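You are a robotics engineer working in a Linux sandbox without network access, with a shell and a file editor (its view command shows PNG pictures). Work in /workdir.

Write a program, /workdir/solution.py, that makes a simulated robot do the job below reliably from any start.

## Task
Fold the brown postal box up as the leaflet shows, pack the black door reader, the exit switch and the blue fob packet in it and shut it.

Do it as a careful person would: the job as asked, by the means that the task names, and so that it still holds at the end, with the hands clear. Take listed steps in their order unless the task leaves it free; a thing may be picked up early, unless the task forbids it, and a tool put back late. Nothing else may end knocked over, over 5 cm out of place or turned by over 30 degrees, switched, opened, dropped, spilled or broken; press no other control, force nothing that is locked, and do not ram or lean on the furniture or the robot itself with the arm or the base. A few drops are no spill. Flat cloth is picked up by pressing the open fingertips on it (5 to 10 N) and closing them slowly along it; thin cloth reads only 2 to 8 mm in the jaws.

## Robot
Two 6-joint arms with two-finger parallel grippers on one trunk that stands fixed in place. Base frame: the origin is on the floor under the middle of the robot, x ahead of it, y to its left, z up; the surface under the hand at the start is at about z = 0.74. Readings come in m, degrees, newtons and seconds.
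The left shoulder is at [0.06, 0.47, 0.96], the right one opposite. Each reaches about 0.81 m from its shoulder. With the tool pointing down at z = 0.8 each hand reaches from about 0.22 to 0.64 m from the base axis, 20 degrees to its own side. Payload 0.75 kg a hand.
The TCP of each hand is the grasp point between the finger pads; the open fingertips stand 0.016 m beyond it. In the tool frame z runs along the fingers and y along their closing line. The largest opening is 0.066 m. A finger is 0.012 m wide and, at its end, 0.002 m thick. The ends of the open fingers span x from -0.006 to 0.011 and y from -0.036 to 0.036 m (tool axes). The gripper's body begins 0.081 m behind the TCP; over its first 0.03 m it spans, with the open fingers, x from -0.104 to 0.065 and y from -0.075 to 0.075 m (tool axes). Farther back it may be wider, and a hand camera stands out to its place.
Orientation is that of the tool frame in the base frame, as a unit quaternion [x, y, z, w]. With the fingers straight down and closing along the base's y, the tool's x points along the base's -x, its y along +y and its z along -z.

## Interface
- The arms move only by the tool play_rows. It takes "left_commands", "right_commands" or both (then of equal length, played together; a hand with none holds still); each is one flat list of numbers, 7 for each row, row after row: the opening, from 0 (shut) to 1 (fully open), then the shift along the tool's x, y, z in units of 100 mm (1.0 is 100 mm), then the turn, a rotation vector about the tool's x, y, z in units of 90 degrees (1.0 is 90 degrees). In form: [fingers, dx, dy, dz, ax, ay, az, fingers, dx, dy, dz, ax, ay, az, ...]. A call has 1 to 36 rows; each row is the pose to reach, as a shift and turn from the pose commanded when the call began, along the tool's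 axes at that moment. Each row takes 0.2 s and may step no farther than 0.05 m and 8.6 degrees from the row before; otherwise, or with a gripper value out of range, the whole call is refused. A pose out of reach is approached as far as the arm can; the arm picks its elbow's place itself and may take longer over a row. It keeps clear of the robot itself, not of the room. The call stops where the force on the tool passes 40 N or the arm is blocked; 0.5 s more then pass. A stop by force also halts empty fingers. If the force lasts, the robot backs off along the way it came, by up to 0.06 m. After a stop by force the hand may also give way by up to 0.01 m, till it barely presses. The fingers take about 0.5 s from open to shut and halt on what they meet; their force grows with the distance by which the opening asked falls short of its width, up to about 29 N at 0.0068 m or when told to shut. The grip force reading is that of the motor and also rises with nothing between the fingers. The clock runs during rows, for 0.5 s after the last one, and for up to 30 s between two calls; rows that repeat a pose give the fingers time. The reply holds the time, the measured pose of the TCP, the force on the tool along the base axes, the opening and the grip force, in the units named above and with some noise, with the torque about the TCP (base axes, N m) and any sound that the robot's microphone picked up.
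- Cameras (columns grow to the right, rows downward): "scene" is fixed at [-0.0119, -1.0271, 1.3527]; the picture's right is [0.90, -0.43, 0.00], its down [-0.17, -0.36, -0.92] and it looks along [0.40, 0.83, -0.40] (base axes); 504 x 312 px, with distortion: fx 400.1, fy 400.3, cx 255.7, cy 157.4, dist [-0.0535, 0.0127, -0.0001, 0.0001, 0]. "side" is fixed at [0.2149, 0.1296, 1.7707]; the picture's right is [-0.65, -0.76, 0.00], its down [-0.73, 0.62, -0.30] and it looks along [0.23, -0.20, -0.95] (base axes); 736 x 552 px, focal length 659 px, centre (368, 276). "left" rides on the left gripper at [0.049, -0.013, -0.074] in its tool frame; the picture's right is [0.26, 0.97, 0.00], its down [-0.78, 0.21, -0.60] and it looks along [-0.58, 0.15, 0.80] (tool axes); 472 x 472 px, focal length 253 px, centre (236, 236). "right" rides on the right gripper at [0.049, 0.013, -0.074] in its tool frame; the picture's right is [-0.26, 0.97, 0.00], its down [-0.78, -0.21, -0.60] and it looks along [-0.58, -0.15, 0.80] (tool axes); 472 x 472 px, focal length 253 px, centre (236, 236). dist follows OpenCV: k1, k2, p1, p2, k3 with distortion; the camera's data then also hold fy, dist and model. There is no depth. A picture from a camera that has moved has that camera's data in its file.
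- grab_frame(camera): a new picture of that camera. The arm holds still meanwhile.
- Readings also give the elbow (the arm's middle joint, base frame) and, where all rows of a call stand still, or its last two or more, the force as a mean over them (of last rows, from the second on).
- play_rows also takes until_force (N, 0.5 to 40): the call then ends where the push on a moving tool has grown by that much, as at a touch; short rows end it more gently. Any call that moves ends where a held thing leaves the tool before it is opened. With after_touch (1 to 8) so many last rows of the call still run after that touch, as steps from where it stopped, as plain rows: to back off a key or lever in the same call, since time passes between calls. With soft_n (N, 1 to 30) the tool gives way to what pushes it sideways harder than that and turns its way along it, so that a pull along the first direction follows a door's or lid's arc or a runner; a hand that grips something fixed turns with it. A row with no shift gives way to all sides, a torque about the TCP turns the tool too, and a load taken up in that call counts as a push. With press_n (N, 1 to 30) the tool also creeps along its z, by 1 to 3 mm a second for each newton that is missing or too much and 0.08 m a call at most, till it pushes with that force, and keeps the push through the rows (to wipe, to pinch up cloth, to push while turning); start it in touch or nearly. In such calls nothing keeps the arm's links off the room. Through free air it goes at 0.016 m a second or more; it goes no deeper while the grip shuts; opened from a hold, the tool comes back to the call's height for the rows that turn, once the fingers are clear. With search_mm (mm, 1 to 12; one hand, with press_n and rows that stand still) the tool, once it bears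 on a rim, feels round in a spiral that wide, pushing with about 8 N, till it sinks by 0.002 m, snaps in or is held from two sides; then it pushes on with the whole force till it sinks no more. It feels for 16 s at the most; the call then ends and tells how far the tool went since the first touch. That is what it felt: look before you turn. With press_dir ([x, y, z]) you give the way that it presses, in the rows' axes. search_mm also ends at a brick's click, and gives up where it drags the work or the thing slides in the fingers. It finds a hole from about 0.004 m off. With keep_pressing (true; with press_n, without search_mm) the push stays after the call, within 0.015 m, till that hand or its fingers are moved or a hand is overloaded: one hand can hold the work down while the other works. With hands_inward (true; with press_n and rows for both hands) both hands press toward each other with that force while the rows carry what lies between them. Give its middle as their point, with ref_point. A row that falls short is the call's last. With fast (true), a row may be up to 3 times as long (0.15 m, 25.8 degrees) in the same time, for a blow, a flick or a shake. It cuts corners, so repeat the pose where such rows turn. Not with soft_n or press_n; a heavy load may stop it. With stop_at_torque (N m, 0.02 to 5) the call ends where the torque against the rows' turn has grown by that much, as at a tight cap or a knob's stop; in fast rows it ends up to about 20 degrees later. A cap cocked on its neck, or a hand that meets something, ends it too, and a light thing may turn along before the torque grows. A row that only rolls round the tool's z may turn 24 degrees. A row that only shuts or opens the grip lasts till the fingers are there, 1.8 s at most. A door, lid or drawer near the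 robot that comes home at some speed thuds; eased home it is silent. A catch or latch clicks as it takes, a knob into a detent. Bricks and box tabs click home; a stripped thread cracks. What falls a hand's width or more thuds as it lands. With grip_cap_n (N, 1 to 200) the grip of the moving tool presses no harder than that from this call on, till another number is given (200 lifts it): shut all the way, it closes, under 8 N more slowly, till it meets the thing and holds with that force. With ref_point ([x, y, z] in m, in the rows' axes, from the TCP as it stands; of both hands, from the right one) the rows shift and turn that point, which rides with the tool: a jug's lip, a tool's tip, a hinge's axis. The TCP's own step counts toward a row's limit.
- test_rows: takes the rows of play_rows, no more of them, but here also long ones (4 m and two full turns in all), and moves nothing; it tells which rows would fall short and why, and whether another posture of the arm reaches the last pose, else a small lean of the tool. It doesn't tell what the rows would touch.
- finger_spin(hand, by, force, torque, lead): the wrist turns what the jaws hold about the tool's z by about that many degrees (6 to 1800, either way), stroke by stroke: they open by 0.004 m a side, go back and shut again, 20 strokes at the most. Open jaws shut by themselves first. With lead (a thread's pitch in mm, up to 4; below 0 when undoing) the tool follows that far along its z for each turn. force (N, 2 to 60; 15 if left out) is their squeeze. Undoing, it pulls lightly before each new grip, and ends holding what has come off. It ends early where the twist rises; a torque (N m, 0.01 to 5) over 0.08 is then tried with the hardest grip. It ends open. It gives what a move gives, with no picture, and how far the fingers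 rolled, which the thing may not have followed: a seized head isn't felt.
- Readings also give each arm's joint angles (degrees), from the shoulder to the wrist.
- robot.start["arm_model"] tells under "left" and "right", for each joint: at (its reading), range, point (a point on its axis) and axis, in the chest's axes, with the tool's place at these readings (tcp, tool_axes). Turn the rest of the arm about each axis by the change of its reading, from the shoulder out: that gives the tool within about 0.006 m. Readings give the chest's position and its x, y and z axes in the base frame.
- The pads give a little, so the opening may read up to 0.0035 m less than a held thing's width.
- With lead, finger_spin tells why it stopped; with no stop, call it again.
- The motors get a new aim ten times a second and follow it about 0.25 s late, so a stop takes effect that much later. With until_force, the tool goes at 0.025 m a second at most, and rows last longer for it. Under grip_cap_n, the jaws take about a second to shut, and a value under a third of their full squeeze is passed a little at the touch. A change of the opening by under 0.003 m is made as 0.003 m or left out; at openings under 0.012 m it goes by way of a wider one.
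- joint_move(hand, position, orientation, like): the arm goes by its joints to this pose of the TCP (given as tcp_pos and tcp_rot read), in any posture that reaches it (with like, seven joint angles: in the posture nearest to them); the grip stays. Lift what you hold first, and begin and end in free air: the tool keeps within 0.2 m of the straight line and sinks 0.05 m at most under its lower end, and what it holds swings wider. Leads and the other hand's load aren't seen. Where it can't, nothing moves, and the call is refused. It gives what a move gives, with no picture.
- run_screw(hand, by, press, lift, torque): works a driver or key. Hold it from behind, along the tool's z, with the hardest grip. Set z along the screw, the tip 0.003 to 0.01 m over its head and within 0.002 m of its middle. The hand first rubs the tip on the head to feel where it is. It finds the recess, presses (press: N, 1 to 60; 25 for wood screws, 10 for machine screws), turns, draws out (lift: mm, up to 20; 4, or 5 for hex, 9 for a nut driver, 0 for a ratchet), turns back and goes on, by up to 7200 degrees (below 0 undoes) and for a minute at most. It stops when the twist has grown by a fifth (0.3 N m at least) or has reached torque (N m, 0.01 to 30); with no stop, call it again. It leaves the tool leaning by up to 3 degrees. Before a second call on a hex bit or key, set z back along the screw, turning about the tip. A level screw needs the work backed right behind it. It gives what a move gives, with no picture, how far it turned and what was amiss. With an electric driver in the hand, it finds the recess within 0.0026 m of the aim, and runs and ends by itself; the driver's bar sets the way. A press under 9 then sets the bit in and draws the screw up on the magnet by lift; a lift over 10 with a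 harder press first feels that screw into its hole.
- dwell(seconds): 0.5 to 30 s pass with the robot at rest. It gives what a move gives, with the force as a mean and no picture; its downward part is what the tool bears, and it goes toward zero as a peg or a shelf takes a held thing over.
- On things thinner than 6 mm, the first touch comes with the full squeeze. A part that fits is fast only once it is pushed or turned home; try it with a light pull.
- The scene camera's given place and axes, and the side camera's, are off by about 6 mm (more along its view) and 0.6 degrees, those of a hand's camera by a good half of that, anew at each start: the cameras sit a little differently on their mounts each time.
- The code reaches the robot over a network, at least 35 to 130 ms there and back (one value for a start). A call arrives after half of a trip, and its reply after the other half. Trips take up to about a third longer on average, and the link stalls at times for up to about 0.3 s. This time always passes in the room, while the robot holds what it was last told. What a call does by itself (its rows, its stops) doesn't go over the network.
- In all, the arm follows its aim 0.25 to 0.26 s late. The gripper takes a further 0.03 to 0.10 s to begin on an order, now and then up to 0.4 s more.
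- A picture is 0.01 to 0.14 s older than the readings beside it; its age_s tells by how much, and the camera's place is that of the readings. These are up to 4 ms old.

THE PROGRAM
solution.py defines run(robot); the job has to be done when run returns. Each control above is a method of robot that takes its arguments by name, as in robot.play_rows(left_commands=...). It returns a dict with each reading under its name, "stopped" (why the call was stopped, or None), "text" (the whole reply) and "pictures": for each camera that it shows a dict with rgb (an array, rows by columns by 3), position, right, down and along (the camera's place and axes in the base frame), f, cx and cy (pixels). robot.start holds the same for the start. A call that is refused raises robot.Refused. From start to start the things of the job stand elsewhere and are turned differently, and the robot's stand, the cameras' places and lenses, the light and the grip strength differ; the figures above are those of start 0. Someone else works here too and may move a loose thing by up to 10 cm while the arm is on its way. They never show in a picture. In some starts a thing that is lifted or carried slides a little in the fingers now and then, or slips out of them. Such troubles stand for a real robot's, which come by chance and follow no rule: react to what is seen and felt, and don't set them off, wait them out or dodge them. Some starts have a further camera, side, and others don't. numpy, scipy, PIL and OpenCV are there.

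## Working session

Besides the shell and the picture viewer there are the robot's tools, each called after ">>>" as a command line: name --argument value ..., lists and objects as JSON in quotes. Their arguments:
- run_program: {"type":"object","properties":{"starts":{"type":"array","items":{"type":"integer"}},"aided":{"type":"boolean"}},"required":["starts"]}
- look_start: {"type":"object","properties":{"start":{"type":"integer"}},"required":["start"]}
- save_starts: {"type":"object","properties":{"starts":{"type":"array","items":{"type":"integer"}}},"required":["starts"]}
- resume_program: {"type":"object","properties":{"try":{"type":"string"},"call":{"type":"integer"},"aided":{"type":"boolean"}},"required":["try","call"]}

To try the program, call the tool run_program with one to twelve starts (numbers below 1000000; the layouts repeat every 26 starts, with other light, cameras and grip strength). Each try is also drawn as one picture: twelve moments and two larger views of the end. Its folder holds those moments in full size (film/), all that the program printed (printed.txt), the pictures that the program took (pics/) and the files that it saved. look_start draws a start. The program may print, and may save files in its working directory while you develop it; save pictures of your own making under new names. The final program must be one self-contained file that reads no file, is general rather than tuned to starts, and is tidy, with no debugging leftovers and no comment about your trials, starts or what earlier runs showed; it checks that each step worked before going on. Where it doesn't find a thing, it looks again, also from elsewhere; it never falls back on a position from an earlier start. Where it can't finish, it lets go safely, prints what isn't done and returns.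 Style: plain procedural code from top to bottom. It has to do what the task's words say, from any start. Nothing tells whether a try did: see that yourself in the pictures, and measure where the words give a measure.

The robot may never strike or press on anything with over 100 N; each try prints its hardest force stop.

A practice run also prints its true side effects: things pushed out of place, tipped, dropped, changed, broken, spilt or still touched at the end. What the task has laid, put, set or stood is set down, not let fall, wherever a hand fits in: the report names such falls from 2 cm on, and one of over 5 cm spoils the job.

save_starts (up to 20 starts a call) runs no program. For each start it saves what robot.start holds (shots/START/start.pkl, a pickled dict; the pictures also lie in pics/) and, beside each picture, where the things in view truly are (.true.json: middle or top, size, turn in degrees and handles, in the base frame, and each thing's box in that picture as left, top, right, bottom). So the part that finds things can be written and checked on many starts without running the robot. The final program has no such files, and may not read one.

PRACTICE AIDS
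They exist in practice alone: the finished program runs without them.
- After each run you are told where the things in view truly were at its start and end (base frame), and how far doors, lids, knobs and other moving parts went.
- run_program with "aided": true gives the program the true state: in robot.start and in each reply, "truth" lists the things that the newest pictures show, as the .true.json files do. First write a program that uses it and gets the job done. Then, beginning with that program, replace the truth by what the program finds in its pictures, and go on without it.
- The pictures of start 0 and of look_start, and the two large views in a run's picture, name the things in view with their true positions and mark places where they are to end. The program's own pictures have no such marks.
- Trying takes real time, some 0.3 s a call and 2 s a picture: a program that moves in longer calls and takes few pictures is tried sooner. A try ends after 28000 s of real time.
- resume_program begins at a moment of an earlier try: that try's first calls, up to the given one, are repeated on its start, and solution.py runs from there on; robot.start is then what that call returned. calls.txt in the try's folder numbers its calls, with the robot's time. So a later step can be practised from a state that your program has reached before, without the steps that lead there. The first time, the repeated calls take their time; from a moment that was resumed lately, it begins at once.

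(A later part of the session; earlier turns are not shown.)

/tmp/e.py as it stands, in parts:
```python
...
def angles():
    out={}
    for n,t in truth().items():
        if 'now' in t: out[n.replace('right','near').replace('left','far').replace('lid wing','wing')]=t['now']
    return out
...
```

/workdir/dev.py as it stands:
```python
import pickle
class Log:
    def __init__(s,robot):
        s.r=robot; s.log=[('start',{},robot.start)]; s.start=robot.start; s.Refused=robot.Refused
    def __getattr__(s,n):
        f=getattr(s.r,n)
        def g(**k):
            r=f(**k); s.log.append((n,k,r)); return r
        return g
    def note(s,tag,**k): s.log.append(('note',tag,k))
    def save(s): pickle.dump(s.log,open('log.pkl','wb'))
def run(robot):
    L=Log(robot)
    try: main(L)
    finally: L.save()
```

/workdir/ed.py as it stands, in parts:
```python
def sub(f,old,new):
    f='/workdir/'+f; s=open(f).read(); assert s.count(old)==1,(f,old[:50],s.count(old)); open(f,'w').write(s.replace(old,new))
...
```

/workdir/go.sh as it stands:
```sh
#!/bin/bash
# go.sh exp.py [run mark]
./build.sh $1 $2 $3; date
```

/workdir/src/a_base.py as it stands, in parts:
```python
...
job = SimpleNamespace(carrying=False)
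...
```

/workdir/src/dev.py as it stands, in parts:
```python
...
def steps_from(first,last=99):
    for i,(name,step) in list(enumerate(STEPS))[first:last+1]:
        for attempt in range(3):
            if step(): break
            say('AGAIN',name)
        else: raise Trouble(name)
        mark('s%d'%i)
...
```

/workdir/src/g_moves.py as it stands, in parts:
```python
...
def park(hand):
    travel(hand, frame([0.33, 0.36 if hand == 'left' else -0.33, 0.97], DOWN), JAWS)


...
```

```bash
cd /workdir; cat src/g_moves.py
```

```text
# ---------------------------------------------------------------- moves round the box (mm, in the box's frame)

CORNER = np.array([8.5, 0, 16.6])
WIDE = JAWS / MM


def heading(degrees, lean=0):
    """The tool's axes when its tips lean toward this heading, with the closing line level."""
    return rot('z', degrees) @ rot('y', -lean) @ DOWN


def placed(point, R, finger=0, width=WIDE):
    """The tool pose that puts one fingertip (1 or -1; 0 for the middle between them) at a point."""
    return job.box @ frame((point - R @ (CORNER + [0, finger * width / 2, 0])) * MM, R)


def raised(T, height):
    return frame([0, 0, height * MM]) @ T


def backed(T, distance):
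    return T @ frame([0, 0, -distance * MM])


def pose_of(panel, angles):
    return folded({**job.angles, **angles})[panel]


def on_panel(panel, point, angles):
    return apply(pose_of(panel, angles), np.array(point, float) * MM) / MM


def fingertip(hand, finger):
    arm = arms[hand]
    return apply(inv(job.box) @ arm.pose, (CORNER + [0, finger * arm.width / MM / 2, 0]) * MM) / MM


def wrench(T, *loads):
    """The force and torque at the TCP that make up these (point, force) pairs."""
    total = np.zeros(6)
    for point, force in loads:
        force = job.box[:3, :3] @ force
        total += np.r_[force, cross(apply(job.box, point * MM) - T[:3, 3], force)]
    return total


def within_reach(arm, T):
    wrist = apply(T, [0, 0, -0.2]) - arm.points[1]
    return frame(unit(wrist) * min(0, 0.578 - np.linalg.norm(wrist))) @ T


def travel(hand, T, grip=None):
    """Lifts the hand above the box, carries it over with the wrist unwound and lowers it to T."""
    arm = arms[hand]
    top = max(apply(pose, body.corners)[:, 2].max() for pose, body in box_solids(job.box, job.angles))
    level = max(top, TABLE + 0.03) + 0.05
    first, last = (within_reach(arm, raised(pose, max(0, level - pose[2, 3]) / MM)) for pose in (arm.aim, T))
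    if arm.astray:
        move(**{hand: way(first)})
        reset_command(hand)
    start = end = solve(arm, first, arm.aim_q + arm.offsets)[0]
    for share in np.linspace(0.1, 1, 10):
        end = solve(arm, blend(first, last, share), end)[0]
    if np.cos(end[3]) < -0.3:
        end = end * [1, 1, 1, 1, -1, 1] + [0, 0, 0, np.pi, 0, np.pi]
    end = (end + np.pi) % (2 * np.pi) - np.pi
    path = [frame(blend(first, last, share)[:3, 3], forward(arm, start + share * (end - start))[0][:3, :3])
            for share in np.linspace(0, 1, 2 + int(np.abs(end - start).max()))]
    move(**{hand: [way(first)] + [way(pose, grip) for pose in path[1:]] + [way(T)]}, step=0.04)


def release(hand, height=40):
    """Takes the push off and lifts the hand."""
    arm = arms[hand]
    move(**{hand: [way(push=[0, 0, 0]), way(raised(arm.aim, 6)), way(raised(arm.aim, height))]}, step=0.012)


def park(hand):
    travel(hand, frame([0.33, 0.36 if hand == 'left' else -0.33, 0.97], DOWN), JAWS)


def wait(seconds):
    take_readings(job.robot.dwell(seconds=seconds))


def look_from(hand, T):
    """A picture from this pose of the hand, or from as near to it as the arm reaches."""
    travel(hand, within_reach(arms[hand], T), JAWS)
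    move(**{hand: way()})
    return look(hand)


def survey(hand, expected=None, steps=(4,), aslant=False):
    """Looks at the box from its front (left hand) or from behind its lid, and from farther off if need be.
    Aslant adds a picture from where the hand stands."""
    expected, shots = expected or {}, [look(hand)] if aslant else []
    middle = 0.35 * sum(PANELS[panel][1][0] for panel in expected) / max(1, len(expected))
    y, R = (115, heading(-90, 5)) if hand == 'left' else (-275, heading(90, 5))
    for x, out, z in ((middle, 1, 185), (-40, 1.15, 240), (40, 1.15, 240)):
        shots = shots[-1:] + [look_from(hand, placed(np.array([x, y * out, z + (job.angles['back wall'] > 25) * 40]), R))]
        place, angles, agrees = fit_box(shots, expected, steps)
        if agrees:
            job.box, job.angles = place, angles
            return
        steps = (30, 15, 8, 4)
    raise Trouble('the box is not to be seen')


def bear_down(hand, push_for, load, force):
    """Presses down until the wrist reads this force; gives the load that had to be asked for."""
    for _ in range(3):
        short = force - arms[hand].force[2]
        if abs(short) < 4:
            break
        load = np.clip(load + 0.7 * short, 2, 32)
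        move(**{hand: way(push=push_for(load))})
    return load


def pin(hand, x, y, R, force=20, z=3):
    """Holds the card down with the shut fingers."""
    T = placed(np.array([x, y, z]), R)
    travel(hand, raised(T, 10), 0)
    settle(hand, within=3 * MM, tries=2)
    move(**{hand: [way(T), way(push=-10 * Z)]}, step=0.005)
    bear_down(hand, lambda load: -load * Z, 10, force)


def slide_blank(goal):
    """Slides the blank with a fingertip of each hand on it."""
    spots = {'left': (np.array([-20, 20, 3]), heading(-50, 15)), 'right': (np.array([-20, -230, 3]), heading(40, 15))}
    for hand, spot in spots.items():
        travel(hand, raised(placed(*spot), 10), 0)
    move(**{hand: [way(placed(*spot)), way(push=-4 * Z)] for hand, spot in spots.items()}, step=0.005)
    along = unit(goal[:3, 3] - job.box[:3, 3])
    job.box = frame(along * 5 * MM) @ goal
    move(**{hand: [way(push=5 * along - 4 * Z), way(placed(*spot))] for hand, spot in spots.items()}, step=0.008, rest=2)
    move(**{hand: [way(push=[0, 0, 0]), way(raised(arms[hand].aim, 15))] for hand in HANDS}, step=0.01)
    job.box = goal


def slide_tray(goal):
    """Slides the box by its front wall."""
    grasp = inv(job.box) @ placed(np.array([-5.5, 78, 22]), DOWN)
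    travel('left', raised(job.box @ grasp, 40), 0.03)
    move(left=[way(job.box @ grasp), way(grip=0)], rest=3, step=0.015)
    move(left=way(goal @ grasp), step=0.012)
    settle('left', within=2 * MM, tries=2)
    job.box = goal
    move(left=[way(grip=0.025), way(), way(raised(goal @ grasp, 60))], step=0.02)


def bring_to(x, y, within):
    """Slides the box to where the hands reach it best."""
    for attempt in range(4):
        off = place_of(job.box) - [x, y, 0]
        if np.linalg.norm(off * [1, 1, 0.15]) < (within + 3 * attempt) * MM:
            return
        (slide_tray if job.angles['inner wall'] > 75 else slide_blank)(standing(x, y, 0))
        survey('left', steps=(8, 4))
    raise Trouble('the box does not slide')


def spanning(inner, outer, R, finger):
    """The tool pose nearest to the axes R with one fingertip at outer and the other at inner."""
    axis = cross(R[:, 1], finger * unit(outer - inner))
    return placed((inner + outer) / 2, turn(axis) @ R)


def prise(hand, panel, edge, R, top=34):
    """Bends a flat flap up: one finger holds the card down while the other grips the flap's edge and lifts it."""
    arm, (_, middle, out, _) = arms[hand], PANELS[panel]
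    finger, length = np.sign(R[:, 1] @ out), np.subtract(edge, middle) @ out[:2] + 3 * (panel == 'inner wall')
    outer = np.array([*edge, -0.5]) + out * 4.5
    inner = outer - out * WIDE + 3.5 * Z
    T, load = spanning(inner, outer, R, finger), 14
    travel(hand, raised(T, 9), JAWS)
    settle(hand)
    move(**{hand: [way(T), way(push=wrench(T, (inner, -load * Z), (outer, -2 * Z)))]}, step=0.004)
    load = bear_down(hand, lambda load: wrench(T, (inner, -load * Z), (outer, -2 * Z)), load, 24)
    rp('press', hand, panel)
    move(**{hand: way(grip=0)}, rest=5, options=dict(grip_cap_n=10))
    rp('squeeze', hand, panel)
    first, inner, span = arm.pose, fingertip(hand, -finger), arm.width / MM
    arm.aim, arm.aim_q, arm.turned_at = first, arm.q.copy(), arm.q.copy()

    def stage(degrees):
        angle = np.radians(degrees)
        run, rise = span - length * (1 - np.cos(angle)), length * np.sin(angle) - 3
        tilt, width = np.arctan2(rise, run) + 3 / span, np.hypot(run, rise)
        swing = hinge(inner * MM, cross(out, Z), tilt)
        T = job.box @ swing @ frame(out * (width - span) / 2 * MM) @ inv(job.box) @ first
        lift = min(2.5, 12 * angle) * Z - (2 + 14 * tilt) * out
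        return way(T, push=wrench(T, (inner, -load * Z), (inner + out * run + Z * rise, lift)))

    for angles in ([0], [3, 6], [9, 12, 15], np.arange(18, top + 1, 3)):
        if job.reply['stopped'] or arm.width < 0.04:
            break
        load = np.clip(load + 0.6 * (30 - arm.force[2]), 8, 32)
        move(**{hand: [stage(angle) for angle in angles]}, step=0.006)
        rp('lifted %.0f' % load, hand, panel)
    else:
        wait(3)
    move(**{hand: way(push=arm.push / 4)})
    move(**{hand: way(grip=JAWS)}, rest=1, options=dict(grip_cap_n=200))
    release(hand)


def sweep(hand, panel, edge, R, top, end=None, tilt=20):
    """Folds a bent flap over with the pad of one finger and holds it there till the crease has set."""
    arm, (_, middle, out, _) = arms[hand], PANELS[panel]
    finger, length, shove = np.sign(R[:, 1] @ out), np.subtract(edge, middle) @ out[:2], 7 - tilt / 8

    def stage(angle):
        axes = pose_of(panel, {panel: angle})[:3, :3]
        under = turn(cross(Z, out) * np.radians(np.interp(angle, [30, 80], [tilt, 0])))
        tip = on_panel(end or panel, [*edge, 0], {panel: angle}) - 9 * (under @ Z if angle < 90 else axes @ out)
        tip[2] = max(tip[2], 2.5)
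        push = axes @ (Z * np.interp(angle, [15, 90], [100, 200]) / length - out * np.interp(angle, [30, 70], [shove, 0]))
        return placed(tip, under @ R, finger), job.box[:3, :3] @ push

    start = job.angles[panel]
    T, outward = stage(start)[0], job.box[:3, :3] @ out
    travel(hand, raised(frame(outward * 11 * MM) @ T, 3), JAWS)
    settle(hand, within=2 * MM)
    path = [way(T), way(push=-outward * (shove if start < 45 else 2)), way()]
    path += [way(T, push=push) for T, push in map(stage, np.linspace(start, top, 2 + int((top - start) / 7))[1:])]
    move(**{hand: path}, step=0.006)
    rp('swept', hand, panel)
    for _ in range(4):
        if top > 135:
            reached = 180 - np.degrees(np.arcsin(min(1, (fingertip(hand, finger)[2] - 1.5) / (length - 11))))
            move(**{hand: way(push=arm.push[:3] - np.clip(0.45 * (top - reached), -5, 5) * (0.3 * outward + Z))})
            rp('firm %d' % reached, hand, panel)
        wait(1.5)
    rp('held', hand, panel)
    back = [stage(angle)[0] for angle in np.linspace(top, 0.6 * (top - 22), 6)]
    clear = frame(outward * 10 * MM) @ back[-1]
    move(**{hand: [way(T, push=[0, 0, 0]) for T in back] + [way(clear), way(raised(clear, 40))]}, step=0.012)


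def fold_ear(ear, top=161):
    """Takes an ear between the fingers and turns it in about its crease, far enough for the crease to set."""
    side, (x, y), out, _ = PANELS[ear]
    down, along = -np.sign(x) * X, np.sign(x * y) * Y
    on_ear = frame((np.array([x, y, 1.5]) - 13 * down + 38 * out - 2 * along) * MM,
                   np.transpose([along, cross(down, along), down]))

    def stage(angle, tilt=91):
        return job.box @ pose_of(ear, {side: tilt, ear: angle}) @ on_ear

    first = stage(job.angles[ear], job.angles[side])
    travel('left', first @ frame([0, 0, -0.03]), 0.03)
    settle('left', within=3 * MM, tries=1)
    move(left=[way(first), way(grip=4.5 * MM), way()], step=0.008)
    rp('forked', 'left', ear, side)
    move(left=[way(stage(angle)) for angle in np.linspace(job.angles[ear], top, 13)])
    wait(6)
    rp('held', 'left', ear, side)
    back = [stage(angle) for angle in np.linspace(top, 0.62 * (top - 15), 6)]
    move(left=[way(T) for T in back] + [way(grip=0.022), way(), way(back[-1] @ frame([0, 0, -0.04]))], step=0.012)


def roll_over():
    """Curls the inner wall down over the ears and pinches it to the front wall."""
    def stage(y, z, outer, tilt, push):
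        R, width = rot('x', -tilt) @ DOWN, min(WIDE, (outer - y) / np.cos(np.radians(tilt)))
        return way(placed(np.array([0, y, z]), R, -1, width) @ frame([0.006, 0, 0]), width * MM,
                   job.box[:3, :3] @ np.r_[0, push])

    def behind(front):
        return stage(*on_panel('inner wall', [0, 155, 0], {'front wall': front})[1:], 200, 30, [-2, 0])

    front = job.angles['front wall']
    if job.angles['wall top'] < 25:
        start = behind(front - 16)
        upright = [behind(angle) for angle in np.linspace(front, 88, 5)] + [stage(66, 63, 105, 30, [-5, -5])]
    else:
        start, upright = stage(78, 68, 200, 30, [0, 0]), [stage(52, 68, 112, 30, [-2, 0]), stage(48, 62, 86, 30, [-4, 0])]
    travel('left', start.T, JAWS)
    settle('left', within=2 * MM, tries=2)
    parts = (upright + [stage(60, 51, 84, 30, [-2, -8]), stage(60, 44, 83.5, 30, [-2, -7])],
             [stage(52, 35, 83.5, 20, [-2, -3]), stage(47, 22, 83.5, 8, [-2, -2]), stage(47, 10, 83.5, 0, [0, 0])],
             [stage(y, 11, 83, 0, [0, 0]) for y in range(50, 74, 3)] + [way(grip=0)] * 4)
    for part in parts:
        move(left=part, step=0.005)
        rp('roll', 'left', 'front wall', 'wall top', 'inner wall', 'far side', 'far front ear')
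        if job.reply['stopped']:
            break
    move(left=way(), rest=2, options=dict(grip_cap_n=13))
    height = fingertip('left', 0)[2]
    for load in (16, 21, 26, 31):
        if job.reply['stopped'] or fingertip('left', 0)[2] < height - 3.5:
            break
        move(left=way(push=-load * Z), rest=1)
        rp('drag', 'left', 'front wall', 'wall top', 'inner wall', 'far side', 'far front ear')
    move(left=[way(push=[0, 0, 0]), way(grip=max(0.02, arms['left'].width + 0.01)), way()], options=dict(grip_cap_n=200))
    release('left', 70)


def lift_lid(top=52):
    """Lifts the lid by its near wing till the back crease has set, so that a finger fits under it."""
    def stage(angle):
        angles = {'back wall': 0.85 * angle, 'lid': 0.15 * angle, 'near wing': job.angles['near wing'] + 5}
        return placed(on_panel('near wing', [-107, -203, 1.5], angles) - [0, 5.5, 6], heading(90))

    travel('right', raised(stage(0), 35), 0.026)
    settle('right', within=2 * MM, tries=2)
    move(right=way(stage(0)), step=0.012)
    move(right=way(grip=0), rest=4, options=dict(grip_cap_n=10))
    move(right=[way(stage(angle)) for angle in np.linspace(4, top, 13)], step=0.012)
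    rp('lid up', 'right', 'back wall', 'lid', 'near wing', 'lid flap')
    wait(5)
    move(right=[way(stage(angle)) for angle in np.linspace(top, 22, 6)], step=0.015)
    move(right=[way(grip=0.024), way(), way(raised(stage(22), 45))], options=dict(grip_cap_n=200), step=0.015)


def behind_lid(back, lid, width, x=0, inset=20):
    """The hand's pose with one finger on the lid's outer face, this far from its front edge."""
    along = rot('x', min(-back - lid, -45 if width else -68))[:, 1]
    tip = on_panel('lid', [x, -284, 0 if width else -2], {'back wall': back, 'lid': lid}) + inset * along
    return placed(tip, rot('x', 45) @ DOWN, -1, width)


def get_behind_lid(width, x=0):
    T = frame(job.box[:3, :3] @ [0, -0.01, -0.006]) @ behind_lid(job.angles['back wall'], job.angles['lid'], width, x)
    travel('right', T @ frame([0, 0, -0.035]), width * MM)
    move(right=way(T), step=0.012)


def swing_back_up():
    get_behind_lid(WIDE)
    path = [(back, 0) for back in np.linspace(job.angles['back wall'], 88, 12)] + [(90, 6), (90, 12)]
    move(right=[way(behind_lid(*angles, WIDE)) for angles in path], step=0.012)
    rp('upright', 'right', 'back wall', 'lid', 'near wing', 'far wing', 'lid flap')
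    wait(6)
    move(right=[way(behind_lid(back, 0, WIDE)) for back in np.linspace(90, 48, 6)], step=0.02)
    move(right=way(arms['right'].aim @ frame([0, 0, -0.06])))


def swing_lid_shut():
    """The right hand swings the lid over; the left takes it on, tucks the flap in and presses the lid home."""
    def tuck(y, z, tilt=11, push=(0, 0)):
        return way(placed(np.array([-30, y, z]), rot('x', -tilt) @ DOWN, 1), JAWS, job.box[:3, :3] @ np.r_[0, push])

    pin('left', -55, 79.5, rot('x', -40) @ DOWN, 13, 51)
    get_behind_lid(0, 35)
    path = [behind_lid(back, 0, 0, 35) for back in np.linspace(job.angles['back wall'], 90, 8)]
    path += [behind_lid(90, lid, 0, 35, 20 + lid) for lid in np.linspace(6, 57, 9)]
    move(right=[way(T) for T in path], step=0.012)
    rp('over', 'right', 'back wall', 'lid', 'near wing', 'far wing', 'lid flap')
    release('left', 8)
    move(left=[way(placed(np.array([-50, 125, 80]), rot('x', -35) @ DOWN, 1, 0)),
               way(placed(np.array([-40, 125, 135]), rot('x', -20) @ DOWN, 1, 0)), tuck(100, 135)])
    move(left=tuck(98, 88, push=(0, -2)), step=0.008)
    stop = placed(np.array([20, -86, 38]), rot('x', 45) @ DOWN, 0, 0)
    move(right=[way(T @ frame([0, 0, -back])) for T, back in ((arms['right'].aim, 0.02), (stop, 0.05), (stop, 0.008))])
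    settle('right', within=2 * MM, tries=2)
    move(right=way(stop), step=0.004)
    for y, z, push in ((84, 78, (-2, -2)), (72, 70, (-3, -2)), (70, 63, (-3, -2)), (71, 57, (-3, -2))):
        move(left=tuck(y, z, push=push), right=way(push=job.box[:3, :3] @ Y * -0.6 * push[0]), step=0.004)
        rp('tuck', 'left', 'back wall', 'lid', 'near wing', 'far wing', 'lid flap')
    move(left=tuck(88, 57, push=(0, -1)), right=way(push=[0, 0, 0]), step=0.004)
    move(left=[tuck(92, 60, 0, (0, -4)), tuck(92, 52, 0, (0, -4)), tuck(92, 52, 0, (0, -10))], step=0.004)
    wait(8)
    rp('pressed', 'left', 'back wall', 'lid', 'near wing', 'far wing', 'lid flap')
    move(right=way(stop @ frame([0, 0, -0.06])))
    release('left', 60)
```

```bash
cd /workdir; cat src/h_steps.py src/dev.py all.py x1.py build.sh ed.py
```

```text
# ---------------------------------------------------------------- the steps; each tells whether it has worked

VIEWS = {  # fingertips' place over the blank, heading and lean
    'left': [(0, 115, 185, -90, 5), (-50, 130, 90, 0, 5), (90, 90, 65, -90, 10), (-80, 90, 65, -130, 5), (-50, -60, 75, -30, 20)],
    'right': [(0, -275, 185, 90, 5), (-40, -280, 95, 0, 8), (80, -270, 75, 90, 15), (-85, -275, 70, 110, 5), (-40, -110, 75, 65, 40)]}
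FOLDING = (0.385, 0.205)
SIDES = {'far side': 139.5, 'near side': -139.5}
EARS = ('far front ear', 'near front ear', 'near back ear', 'far back ear')


def find_blank():
    """Finds the blank roughly, from high above the table."""
    for y in (0.18, 0.33, 0.08):
        shot = look_from('left', frame([0.36, y, 1.05], heading(-10, -4)))
        card, cells = from_above(shot, card_likeness(shot), np.array([0.42, 0.08, TABLE]), 0.36)
        if (card > 0).sum() > 2500:
            job.box = standing(*np.median(cells[card > 0], 0)[:2] + [0, 0.06], 0)
            job.box, _, agrees = fit_box([shot], {}, (30, 15, 8, 4))
            if agrees:
                return
    raise Trouble('the blank is not to be seen')


def calibrate(count):
    """Fits the arms to the blank as seen from so many poses of each hand. Tells whether all the sights agree."""
    sights, mounts = [], []
    for hand in HANDS:
        for i, (*point, yaw, lean) in enumerate(VIEWS[hand][:count]):
            shot = look_from(hand, placed(np.array(point), heading(yaw, lean)))
            mount, information, seen = sight_fingers(shot)
            if seen > 25:
                mounts.append((hand, mount, root_of(information, [0.4 * MM, 0.005])))
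            if i == 0:
                job.box = fit_box([shot], {}, (15, 8, 4))[0]
            camera, information, fitted = sight_blank(shot, (20, 10, 5, 3, 3))
            sights.append((shot, camera, root_of(information, [0.6 * MM, 0.002])))
            error = fit_arms(sights, mounts)
            rp_cal(hand, seen, fitted, error)
            if fitted < 20 or error > 2:
                return False
        park(hand)
    return True


def lay_out():
    """Finds the blank, slides it to where both hands reach it and calibrates the arms on it."""
    park('right')
    find_blank()
    if not calibrate(2):
        return False
    bring_to(*FOLDING, 8)
    park('right')
    return calibrate(5)


def bend(hand, panel, edge, R, top=34):
    """Prises a flap up until it stands clear of the table."""
    for _ in range(4):
        if job.angles[panel] < 8:
            prise(hand, panel, edge, R, top)
            survey(hand, {panel: 15}, aslant=True)
    if job.angles[panel] < 8:
        raise Trouble(f'the {panel} does not come up')


def raise_sides():
    bring_to(*FOLDING, 25)
    for side, x in SIDES.items():
        bend('left', side, (x, 0), heading(-90, 5))
    pin('right', 3, -73, heading(85, 46))
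    for side, x in SIDES.items():
        if job.angles[side] < 87:
            sweep('left', side, (x, 35), heading(-90, 18), 157, tilt=20 if x > 0 else 0)
            front, back = (side.replace('side', end) for end in ('front ear', 'back ear'))
            job.angles[back] = -35
            survey('left', {side: 92, front: -35})
            job.angles[back] = job.angles[front]
    release('right')
    return min(job.angles[side] for side in SIDES) >= 87


def turn_ears_in():
    pin('right', -20, -265, heading(60, 30), 14)
    for ear in EARS:
        if job.angles[ear] < 60:
            fold_ear(ear)
            survey('left', {ear: 88})
    release('right')
    return min(job.angles[ear] for ear in EARS) >= 60


def hold_base():
    if not np.any(arms['right'].push):
        pin('right', 5, -58, heading(75, 44))


def raise_front_wall():
    if not np.any(arms['right'].push):
        bring_to(*FOLDING, 25)
        bend('left', 'inner wall', (0, 183), heading(0), 45)
    hold_base()
    sweep('left', 'front wall', (0, 183), heading(0), 88, 'inner wall')
    survey('left', {'front wall': 46, 'inner wall': job.angles['inner wall']})
    return job.angles['front wall'] >= 35


def roll_front_wall():
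    if job.angles['front wall'] < 80:
        hold_base()
        roll_over()
        release('right')
        park('right')
    job.angles.update({panel: 90 for panel in ('wall top', 'inner wall', *SIDES, *EARS)})
    survey('left', {'front wall': 90})
    if job.angles['front wall'] < 80:
        job.angles.update({'wall top': 50, 'inner wall': 63})
        survey('left', {'front wall': 52}, (8, 4))
        return False
    job.angles['front wall'] = 90
    pin('left', 0, 79, heading(-90, -10), 12, 53)
    move(left=way(push=-18 * Z), rest=2)
    rp('seat', 'left', 'front wall', 'wall top', 'inner wall')
    release('left')
    return True


def raise_lid_flaps():
    bring_to(0.388, 0.17, 8)
    park('left')
    bend('right', 'far wing', (127.5, -243), heading(90, 9))
    bend('right', 'near wing', (-127.5, -225), heading(90, 5))
    bend('right', 'lid flap', (0, -322), heading(0, 5))
    mark('bent')
    pin('left', 15, -158, heading(-70, 30) @ rot('z', -60), 22)
    flaps = (('far wing', (127.5, -238), heading(90, 34), 152, 20, 88),
             ('near wing', (-127.5, -248), heading(107, 22), 156, 15, 88),
             ('lid flap', (30, -322), rot('x', 15) @ DOWN, 122, 10, 55))
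    for panel, edge, R, top, tilt, least in flaps:
        if job.angles[panel] < least:
            sweep('right', panel, edge, R, top, tilt=tilt)
            survey('right', {panel: 0.68 * (top - 15)})
    release('left')
    return all(job.angles[panel] >= least for panel, *_, least in flaps)


def raise_back_wall():
    pin('left', 0, 20, heading(-90, 28), 15)
    if job.angles['back wall'] < 10:
        lift_lid()
        survey('right', {'back wall': 15})
    if job.angles['back wall'] >= 10:
        swing_back_up()
        job.angles['back wall'] = 42
    park('right')
    release('left')
    survey('left', {'back wall': job.angles['back wall']})
    return job.angles['back wall'] > 30


SLOTS = {'door reader': (0, -45, 0, 15), 'exit switch': (31, 20, 90, 23), 'fob packet': (-31, 20, 90, 23)}
PACKING = (0.375, 0.055)
BOARD = TABLE + 8 * MM


def seek(name):
    """Looks over the table beside the box, and then over the box, for one of the goods."""
    for x, y, lean in ((0.41, -0.4, 3), (0.41, -0.28, 3), (0.41, -0.52, 3), (0.41, -0.16, 3), (0.33, -0.06, 15), (0.5, -0.2, 20)):
        shot = look_from('right', frame([x, y, 1.0], heading(90, lean)))
        found = find_good(shot, name, np.array([0.43, y + 0.004 * lean, BOARD]), 0.25)
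        if found is not None:
            return found
    raise Trouble(f'the {name} is not to be seen')


def grasp_on(good, lean):
    """The tool's pose for taking a good that lies at this pose, leaning away from the right arm."""
    R = heading(0 if good[:2, 0] @ [1, 1] > 0 else 180, lean)
    return good @ frame(np.array([0, 0, 3.5 * MM]) - R @ (CORNER - [6, 0, 0]) * MM + Z * 6 * MM * np.sin(np.radians(lean)), R)


def apart(A, B):
    """How far two poses of a good differ, in mm at its middle or its ends."""
    x, y, yaw = place_of(inv(A) @ B)
    return max(np.hypot(x, y) / MM, 45 * abs(np.sin(yaw)))


def make_room(grasp):
    """Slides the box off if its lid would be in the way of the hand."""
    body = apply(grasp, [(x, y, -0.081) for x in (-0.104, 0.065) for y in (-0.07, 0.07)])
    body += np.outer(np.maximum(0, TABLE + 0.14 - body[:, 2]), grasp[:3, 2] / grasp[2, 2])
    x, y, _ = place_of(job.box)
    clear = body[:, 1].max() + 0.25
    if grasp[1, 3] < y - 0.09 and y < clear and body[:, 0].min() < x + 0.11 and body[:, 0].max() > x - 0.11:
        park('right')
        bring_to(PACKING[0], clear + 0.01, 8)
        park('left')


def home_in(name, lean):
    """Brings the open hand to just above one of the goods, by looks from ever nearer. Gives its pose, or None."""
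    found, change = seek(name), 100
    for _ in range(8):
        grasp, close = grasp_on(found, lean), change < 20
        if close:
            move(right=way(backed(grasp, 35)), step=0.02)
            settle('right', within=2 * MM, tries=2)
            shot = look('right')
        else:
            make_room(grasp)
            shot = look_from('right', backed(grasp, 110))
        before, found = found, find_good(shot, name, found[:3, 3], 0.13)
        change = 100 if found is None else apart(before, found)
        if close and change < 5:
            return found
        if close and change >= 20:
            move(right=way(backed(grasp, 110)))
        if found is None:
            break
    return None


def holding(name):
    return abs(arms['right'].width / MM - GOODS[name][1]) < 5 and job.reply['right_grasp_force'] > 4


def pick(name, lean):
    """Takes one of the goods up. Gives its pose in the tool's frame, or None."""
    arm, found = arms['right'], home_in(name, lean)
    if found is None:
        return None
    grasp = grasp_on(found, lean)
    move(right=[way(backed(grasp, 24), 0.057), way(), way(raised(grasp, 3))], step=0.006)
    rp('lowered', 'right')
    if arm.pose[2, 3] - arm.aim[2, 3] < 5 * MM:
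        move(right=way(raised(grasp, -10)), step=0.004)
        rp('touched', 'right')
        sunk = min(0, max(arm.pose[2, 3] - grasp[2, 3] + 3.5 * MM, TABLE - BOARD))
        move(right=way(raised(grasp, sunk / MM)), step=0.004)
        move(right=way(grip=0), rest=5, options=dict(grip_cap_n=12))
        rp('gripped', 'right')
        held = inv(arm.pose) @ raised(found, sunk / MM)
        if holding(name):
            job.carrying = True
            move(right=[way(raised(arm.aim, 8)), way(backed(raised(grasp, 8), 110))], step=0.015)
            return held
    open_hand(0.057)
    return None


def open_hand(width):
    """Lets go with the right hand and draws it back."""
    job.carrying = False
    move(right=[way(grip=width), way(push=[0, 0, 0]), way()], options=dict(grip_cap_n=200))
    move(right=[way(backed(arms['right'].aim, 25)), way(raised(backed(arms['right'].aim, 25), 40))], step=0.012)


def pack(name):
    x, y, yaw, lean = SLOTS[name]
    if job.box[1, 3] > 0.15:
        bring_to(*PACKING, 8)
    park('left')
    arm, held = arms['right'], pick(name, lean)
    if held is None:
        return False
    if abs(job.box[1, 3] - PACKING[1]) > 0.012:
        travel('right', frame([0.36, -0.36, 0.96], arm.aim[:3, :3]))
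        bring_to(*PACKING, 8)
        park('left')
    goal = job.box @ frame(np.array([x, y, 3]) * MM, rot('z', yaw))
    T = grasp_on(goal, lean)
    if holding(name):
        travel('right', raised(T, 65))
    if holding(name):
        settle('right', within=2 * MM, tries=2)
        seen = find_good(look('right'), name, (arm.pose @ held)[:3, 3], 0.04)
        rp('carried', 'right')
        if seen is not None:
            slid = inv(goal) @ T @ inv(arm.pose) @ seen
            T = frame(goal[:3, 0] * -slid[0, 3]) @ T
        move(right=[way(raised(T, 10)), way()], step=0.012)
    if not holding(name):
        open_hand(JAWS)
        return False
    job.carrying = False
    move(right=[way(raised(T, -2)), way(push=-3 * Z), way()], step=0.003)
    rp('set down', 'right')
    open_hand(0.054)
    found = find_good(look_from('right', backed(T, 110)), name, goal[:3, 3], 0.06)
    rp_packed(name, found)
    return found is not None and apart(found, goal) < 10


def shut_box():
    park('right')
    survey('left')
    swing_lid_shut()
    park('right')
    job.angles.update({'back wall': 88, 'lid': 92, 'lid flap': 88})
    survey('left', {'lid': 92}, (8, 4))
    park('left')
    return job.angles['lid'] > 85


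STEPS = [('lay the blank out', lay_out), ('raise the sides', raise_sides), ('turn the ears in', turn_ears_in),
         ('raise the front wall', raise_front_wall), ('roll the front wall over', roll_front_wall),
         ("raise the lid's wings and flap", raise_lid_flaps), ('raise the back wall', raise_back_wall),
         *((f'pack the {name}', lambda name=name: pack(name)) for name in SLOTS), ('shut the box', shut_box)]


def begin(robot):
    job.robot, job.box = robot, np.eye(4)
    job.angles = {panel: 0 for panel in PANELS if panel != 'base'}
    set_up_arms(robot.start)


import pickle, time
np.set_printoptions(precision=1,suppress=True,linewidth=170)
class Log:
    def __init__(s,robot):
        s.r=robot; s.log=[('start',{},robot.start)]; s.start=robot.start; s.Refused=robot.Refused; s.n=globals().get('N0',0)
    def __getattr__(s,n):
        f=getattr(s.r,n)
        def g(**k):
            r=f(**k); s.n+=1; s.log.append((n,k,r if n=='grab_frame' else {a:b for a,b in r.items() if a!='pictures'})); s.last=r; watch(r); return r
        return g
    def note(s,tag,**k): s.log.append(('note',tag,k))
    def save(s): pickle.dump(s.log,open('log.pkl','wb'))
def short(n): return n.replace('brown postal box','').strip().replace('right','near').replace('left','far').replace('lid wing','wing').replace('black ','').replace('blue ','')
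def abbr(n): return ''.join(w[0] for w in n.split())
def truth(r=None): return {short(t['name']):t for t in (r or getattr(job.robot,'last',job.reply)).get('truth',[])}
OUT=[]; MUTE=set(); SEEN={}; HELP=False
def say(*a):
    OUT.append(f'[{job.robot.n}] '+' '.join(str(x) for x in a))
def watch(r):
    if r.get('stopped') and 'left the tool' not in r['stopped']: say('STOP',r['stopped'][:110])
    if r.get('heard'): say('heard',r['heard'])
    for n,t in truth(r).items():
        if n in GOODS or n in('','order board'):
            c=np.array(t['centre'])
            if n in SEEN and np.linalg.norm(c-SEEN[n])>0.025 and min(np.linalg.norm(c-a.pose[:3,3]) for a in arms.values())>0.04 and not job.carrying and not getattr(job,'sliding',0): say('JUMP',n or 'box',(SEEN[n]*1000).round(),(c*1000).round(),t.get('yaw'),t.get('tilt'))
            SEEN[n]=c
def snapshot(): return pickle.dumps(({k:v for k,v in vars(job).items() if k not in('robot','reply','shots')},arms))
def mark(tag):
    job.robot.note('mark',name=tag,n=job.robot.n,state=snapshot()); say('MARK',tag,'t=%d'%job.reply['clock'])
def restore(robot):
    import base64
    j,a=pickle.loads(base64.b64decode(STATE)); vars(job).update(j); arms.update(a); job.reply=robot.start
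def hand_spheres(hand,w):
    S=[(3-0.07*d,s*(w*500+1+0.21*d),17-d,5+0.27*d) for s in(-1,1) for d in (4,12,22,35,50,68,84)]
    S+=[(0,42,-90,30),(0,-42,-90,30),(0,0,-100,36),(0,0,-135,33),(0,0,-170,33),(0,0,-205,36),(-82,0,-105,30),(-45,0,-115,22),(52,-13 if hand=='left' else 13,-80,19)]
    return np.array(S)*MM
def arm_spheres(hand,q,w):
    a=arms[hand]; T=np.eye(4); P=[]
    for j in range(6):
        P.append(apply(T,a.points[j])); T=T@hinge(a.points[j],a.axes[j],q[j]-a.at[j])
    S=hand_spheres(hand,w); S[:,:3]=apply(T@a.tool,S[:,:3])
    return np.vstack([S,[[*(P[2]+(P[4]-P[2])*t),0.033] for t in np.linspace(0,0.9,7)]])
def gap():
    A,B=[arm_spheres(h,arms[h].q+arms[h].offsets,arms[h].grip*JAWS) for h in HANDS]
    return round(1000*(np.linalg.norm(A[:,None,:3]-B[None,:,:3],axis=2)-A[:,None,3]-B[None,:,3]).min())
def true_angles(r=None): return {n:t['now'] for n,t in truth(r).items() if 'now' in t and n in PANELS}
def true_box(r=None):
    P,Q=[],[]; A={**job.angles,**true_angles(r)}; F=folded(A)
    for n,t in truth(r).items():
        if n=='': P.append([0,0]); Q.append(t['centre'][:2])
        if n in('front wall','back wall','near side','far side','lid','lid flap','wall top','inner wall'):
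            P.append(apply(F[n],np.array([*PANELS[n][1],1.5])*MM)[:2]); Q.append(t['pivot'][:2])
    if len(P)<3: return None
    P,Q=np.array(P,float),np.array(Q,float)
    p,q=P-P.mean(0),Q-Q.mean(0); yaw=np.arctan2((p[:,0]*q[:,1]-p[:,1]*q[:,0]).sum(),(p*q).sum())
    return standing(*(Q.mean(0)-rot('z',np.degrees(yaw))[:2,:2]@P.mean(0)),yaw)
def rp(tag,h,*N):
    if tag.split()[0] in MUTE and not job.reply['stopped']: return
    a=arms[h]; A=true_angles(); b=truth().get('')
    say('  ',tag,*[' '.join('%.1f'%v for v in fingertip(h,s))+' |' for s in(-1,1)],'F',*a.force.round().astype(int),'g',job.reply[h+'_grasp_force'],[A.get(n) for n in N] or '',*(np.round(apply(inv(job.box)@job.to_cal,b['centre'])*1000).astype(int) if b and hasattr(job,'to_cal') else ''),('gap',gap()) if gap()<15 else '','ASTRAY' if a.astray else '')
CAL=[]
def rp_cal(hand,seen,fitted,error): CAL.append(f'{seen}/{fitted}/{error:.1f}')
def rp_packed(name,found):
    t=truth().get(name); b=true_box()
    say('packed',name,'seen',None if found is None else (place_of(inv(job.box)@found)*[1000,1000,57.3]).round(),'true',t and b is not None and (apply(inv(b),t['centre'])*1000).round(),t and (t['yaw'],t['tilt']))
_calibrate,_survey,_fit_box,_find_good,_bring_to=calibrate,survey,fit_box,find_good,bring_to
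def calibrate(count):
    CAL.clear(); ok=_calibrate(count); b=true_box()
    if b is not None: job.to_cal=job.box@inv(b)
    say('cal',*CAL,place_of(job.box)*[1000,1000,57.3],'off',b is not None and (place_of(job.box)-place_of(b))*[1000,1000,57.3]); return ok
def bring_to(*a):
    job.sliding=1; _bring_to(*a); job.sliding=0
def fit_box(shots,expected,steps):
    job.robot.note('fit_box',state=snapshot(),shots=[{**vars(s),'rgb':s.rgb.astype(np.float16),'light':None} for s in shots],expected=expected,steps=steps,truth=job.robot.last.get('truth'),n=job.robot.n)
    place,angles,agrees=_fit_box(shots,expected,steps); b=true_box()
    if not hasattr(job,'to_cal') or CAL_BUSY(): return place,angles,agrees
    A=true_angles(); off=(place_of(place)-place_of(job.to_cal@b))*[1000,1000,57.3] if b is not None else np.zeros(3)
    bad={n:v for n,v in A.items() if abs(angles[n]-v)>4}
    say('see',shots[0].hand[0],(place_of(place)*[1000,1000,57.3]).round().astype(int),'err',off,*[f'{abbr(n)}={angles[n]:.0f}'+(f'({A[n]:.0f})' if n in A else '') for n in angles if n in expected or n in bad],'q %d %.2f'%job.quality,'' if agrees else 'DISAGREES',('gap',gap()) if gap()<15 else '')
    if HELP and b is not None:
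        if np.abs(off*[1,1,2.5]).max()>4 or not agrees: place,agrees=job.to_cal@b,True; say('HELPED')
        angles={**angles,**{n:v for n,v in bad.items() if abs(angles[n]-v)>7}}
    return place,angles,agrees
def CAL_BUSY():
    import sys; return sys._getframe(2).f_code.co_name!='survey'
def find_good(shot,name,near,within):
    job.robot.note('find_good',state=snapshot(),shot={**vars(shot),'rgb':shot.rgb.astype(np.float16),'light':None},name=name,near=near,within=within,truth=job.robot.last.get('truth'),n=job.robot.n)
    T=_find_good(shot,name,near,within); t=truth().get(name)
    say('good',abbr(name),None if T is None else (T[:3,3]*1000).round(),'err',t and T is not None and ((T[:3,3]-apply(job.to_cal,t['centre'])+[0,0,.009])*1000).round(),t and T is not None and round((np.degrees(place_of(T)[2])-t['yaw']+90)%180-90),'q %.2f'%job.quality[0])
    return T
def steps_from(first,last=99):
    for i,(name,step) in list(enumerate(STEPS))[first:last+1]:
        for attempt in range(3):
            if step(): break
            say('AGAIN',name)
        else: raise Trouble(name)
        mark('s%d'%i)
def run(robot):
    L=Log(robot); job.robot=L
    try:
        if 'STATE' in globals(): restore(L)
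        else: begin(L)
        main(L)
    except Exception:
        import traceback; say(traceback.format_exc()[-700:]); print('EXC')
    finally:
        L.save(); open('out.txt','w').write('\n'.join(OUT)+'\n')
def main(robot):
    MUTE.update(['press','squeeze','lifted','forked','swept','firm','tuck'])
    steps_from(0)
def main(robot):
    MUTE.update(['press','squeeze','lifted','forked','swept','firm'])
    steps_from(4)
#!/bin/bash
# build.sh exp.py [run_dir mark]
cd /workdir
cat src/[a-z]_*.py > solution.py
if [ -n "$2" ]; then python3 - "$2" "$3" >> solution.py <<'PY'
import pickle,sys,base64
L=pickle.load(open(sys.argv[1]+'/log.pkl','rb'))
m=[r for n,k,r in L if n=='note' and k=='mark' and r['name']==sys.argv[2]][-1]
print('STATE =',repr(base64.b64encode(m['state']).decode())); print('N0 =',m['n']); print('resume call',m['n'],file=sys.stderr)
PY
fi
cat src/dev.py $1 >> solution.py
python3 -m py_compile solution.py
def sub(f,old,new):
    f='/workdir/'+f; s=open(f).read(); assert s.count(old)==1,(f,old[:50],s.count(old)); open(f,'w').write(s.replace(old,new))
def cut(f,a,b,new):
    f='/workdir/'+f; s=open(f).read(); i=s.index(a); j=s.index(b,i) if b else len(s); open(f,'w').write(s[:i]+new+s[j:])
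```

```bash
cd /workdir; python3 - <<'E'
from ed import *
sub('src/h_steps.py',"""    park('right')
    job.angles.update({'back wall': 88, 'lid': 92, 'lid flap': 88})
""","""    job.angles.update({'back wall': 88, 'lid': 92, 'lid flap': 88})
    park('right')
""")
E
cat > all.py <<'E'
def main(robot):
    MUTE.update(['press','squeeze','lifted','forked','swept','firm'])
    steps_from(0)
E
./go.sh all.py
```

```text
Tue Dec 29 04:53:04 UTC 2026
```

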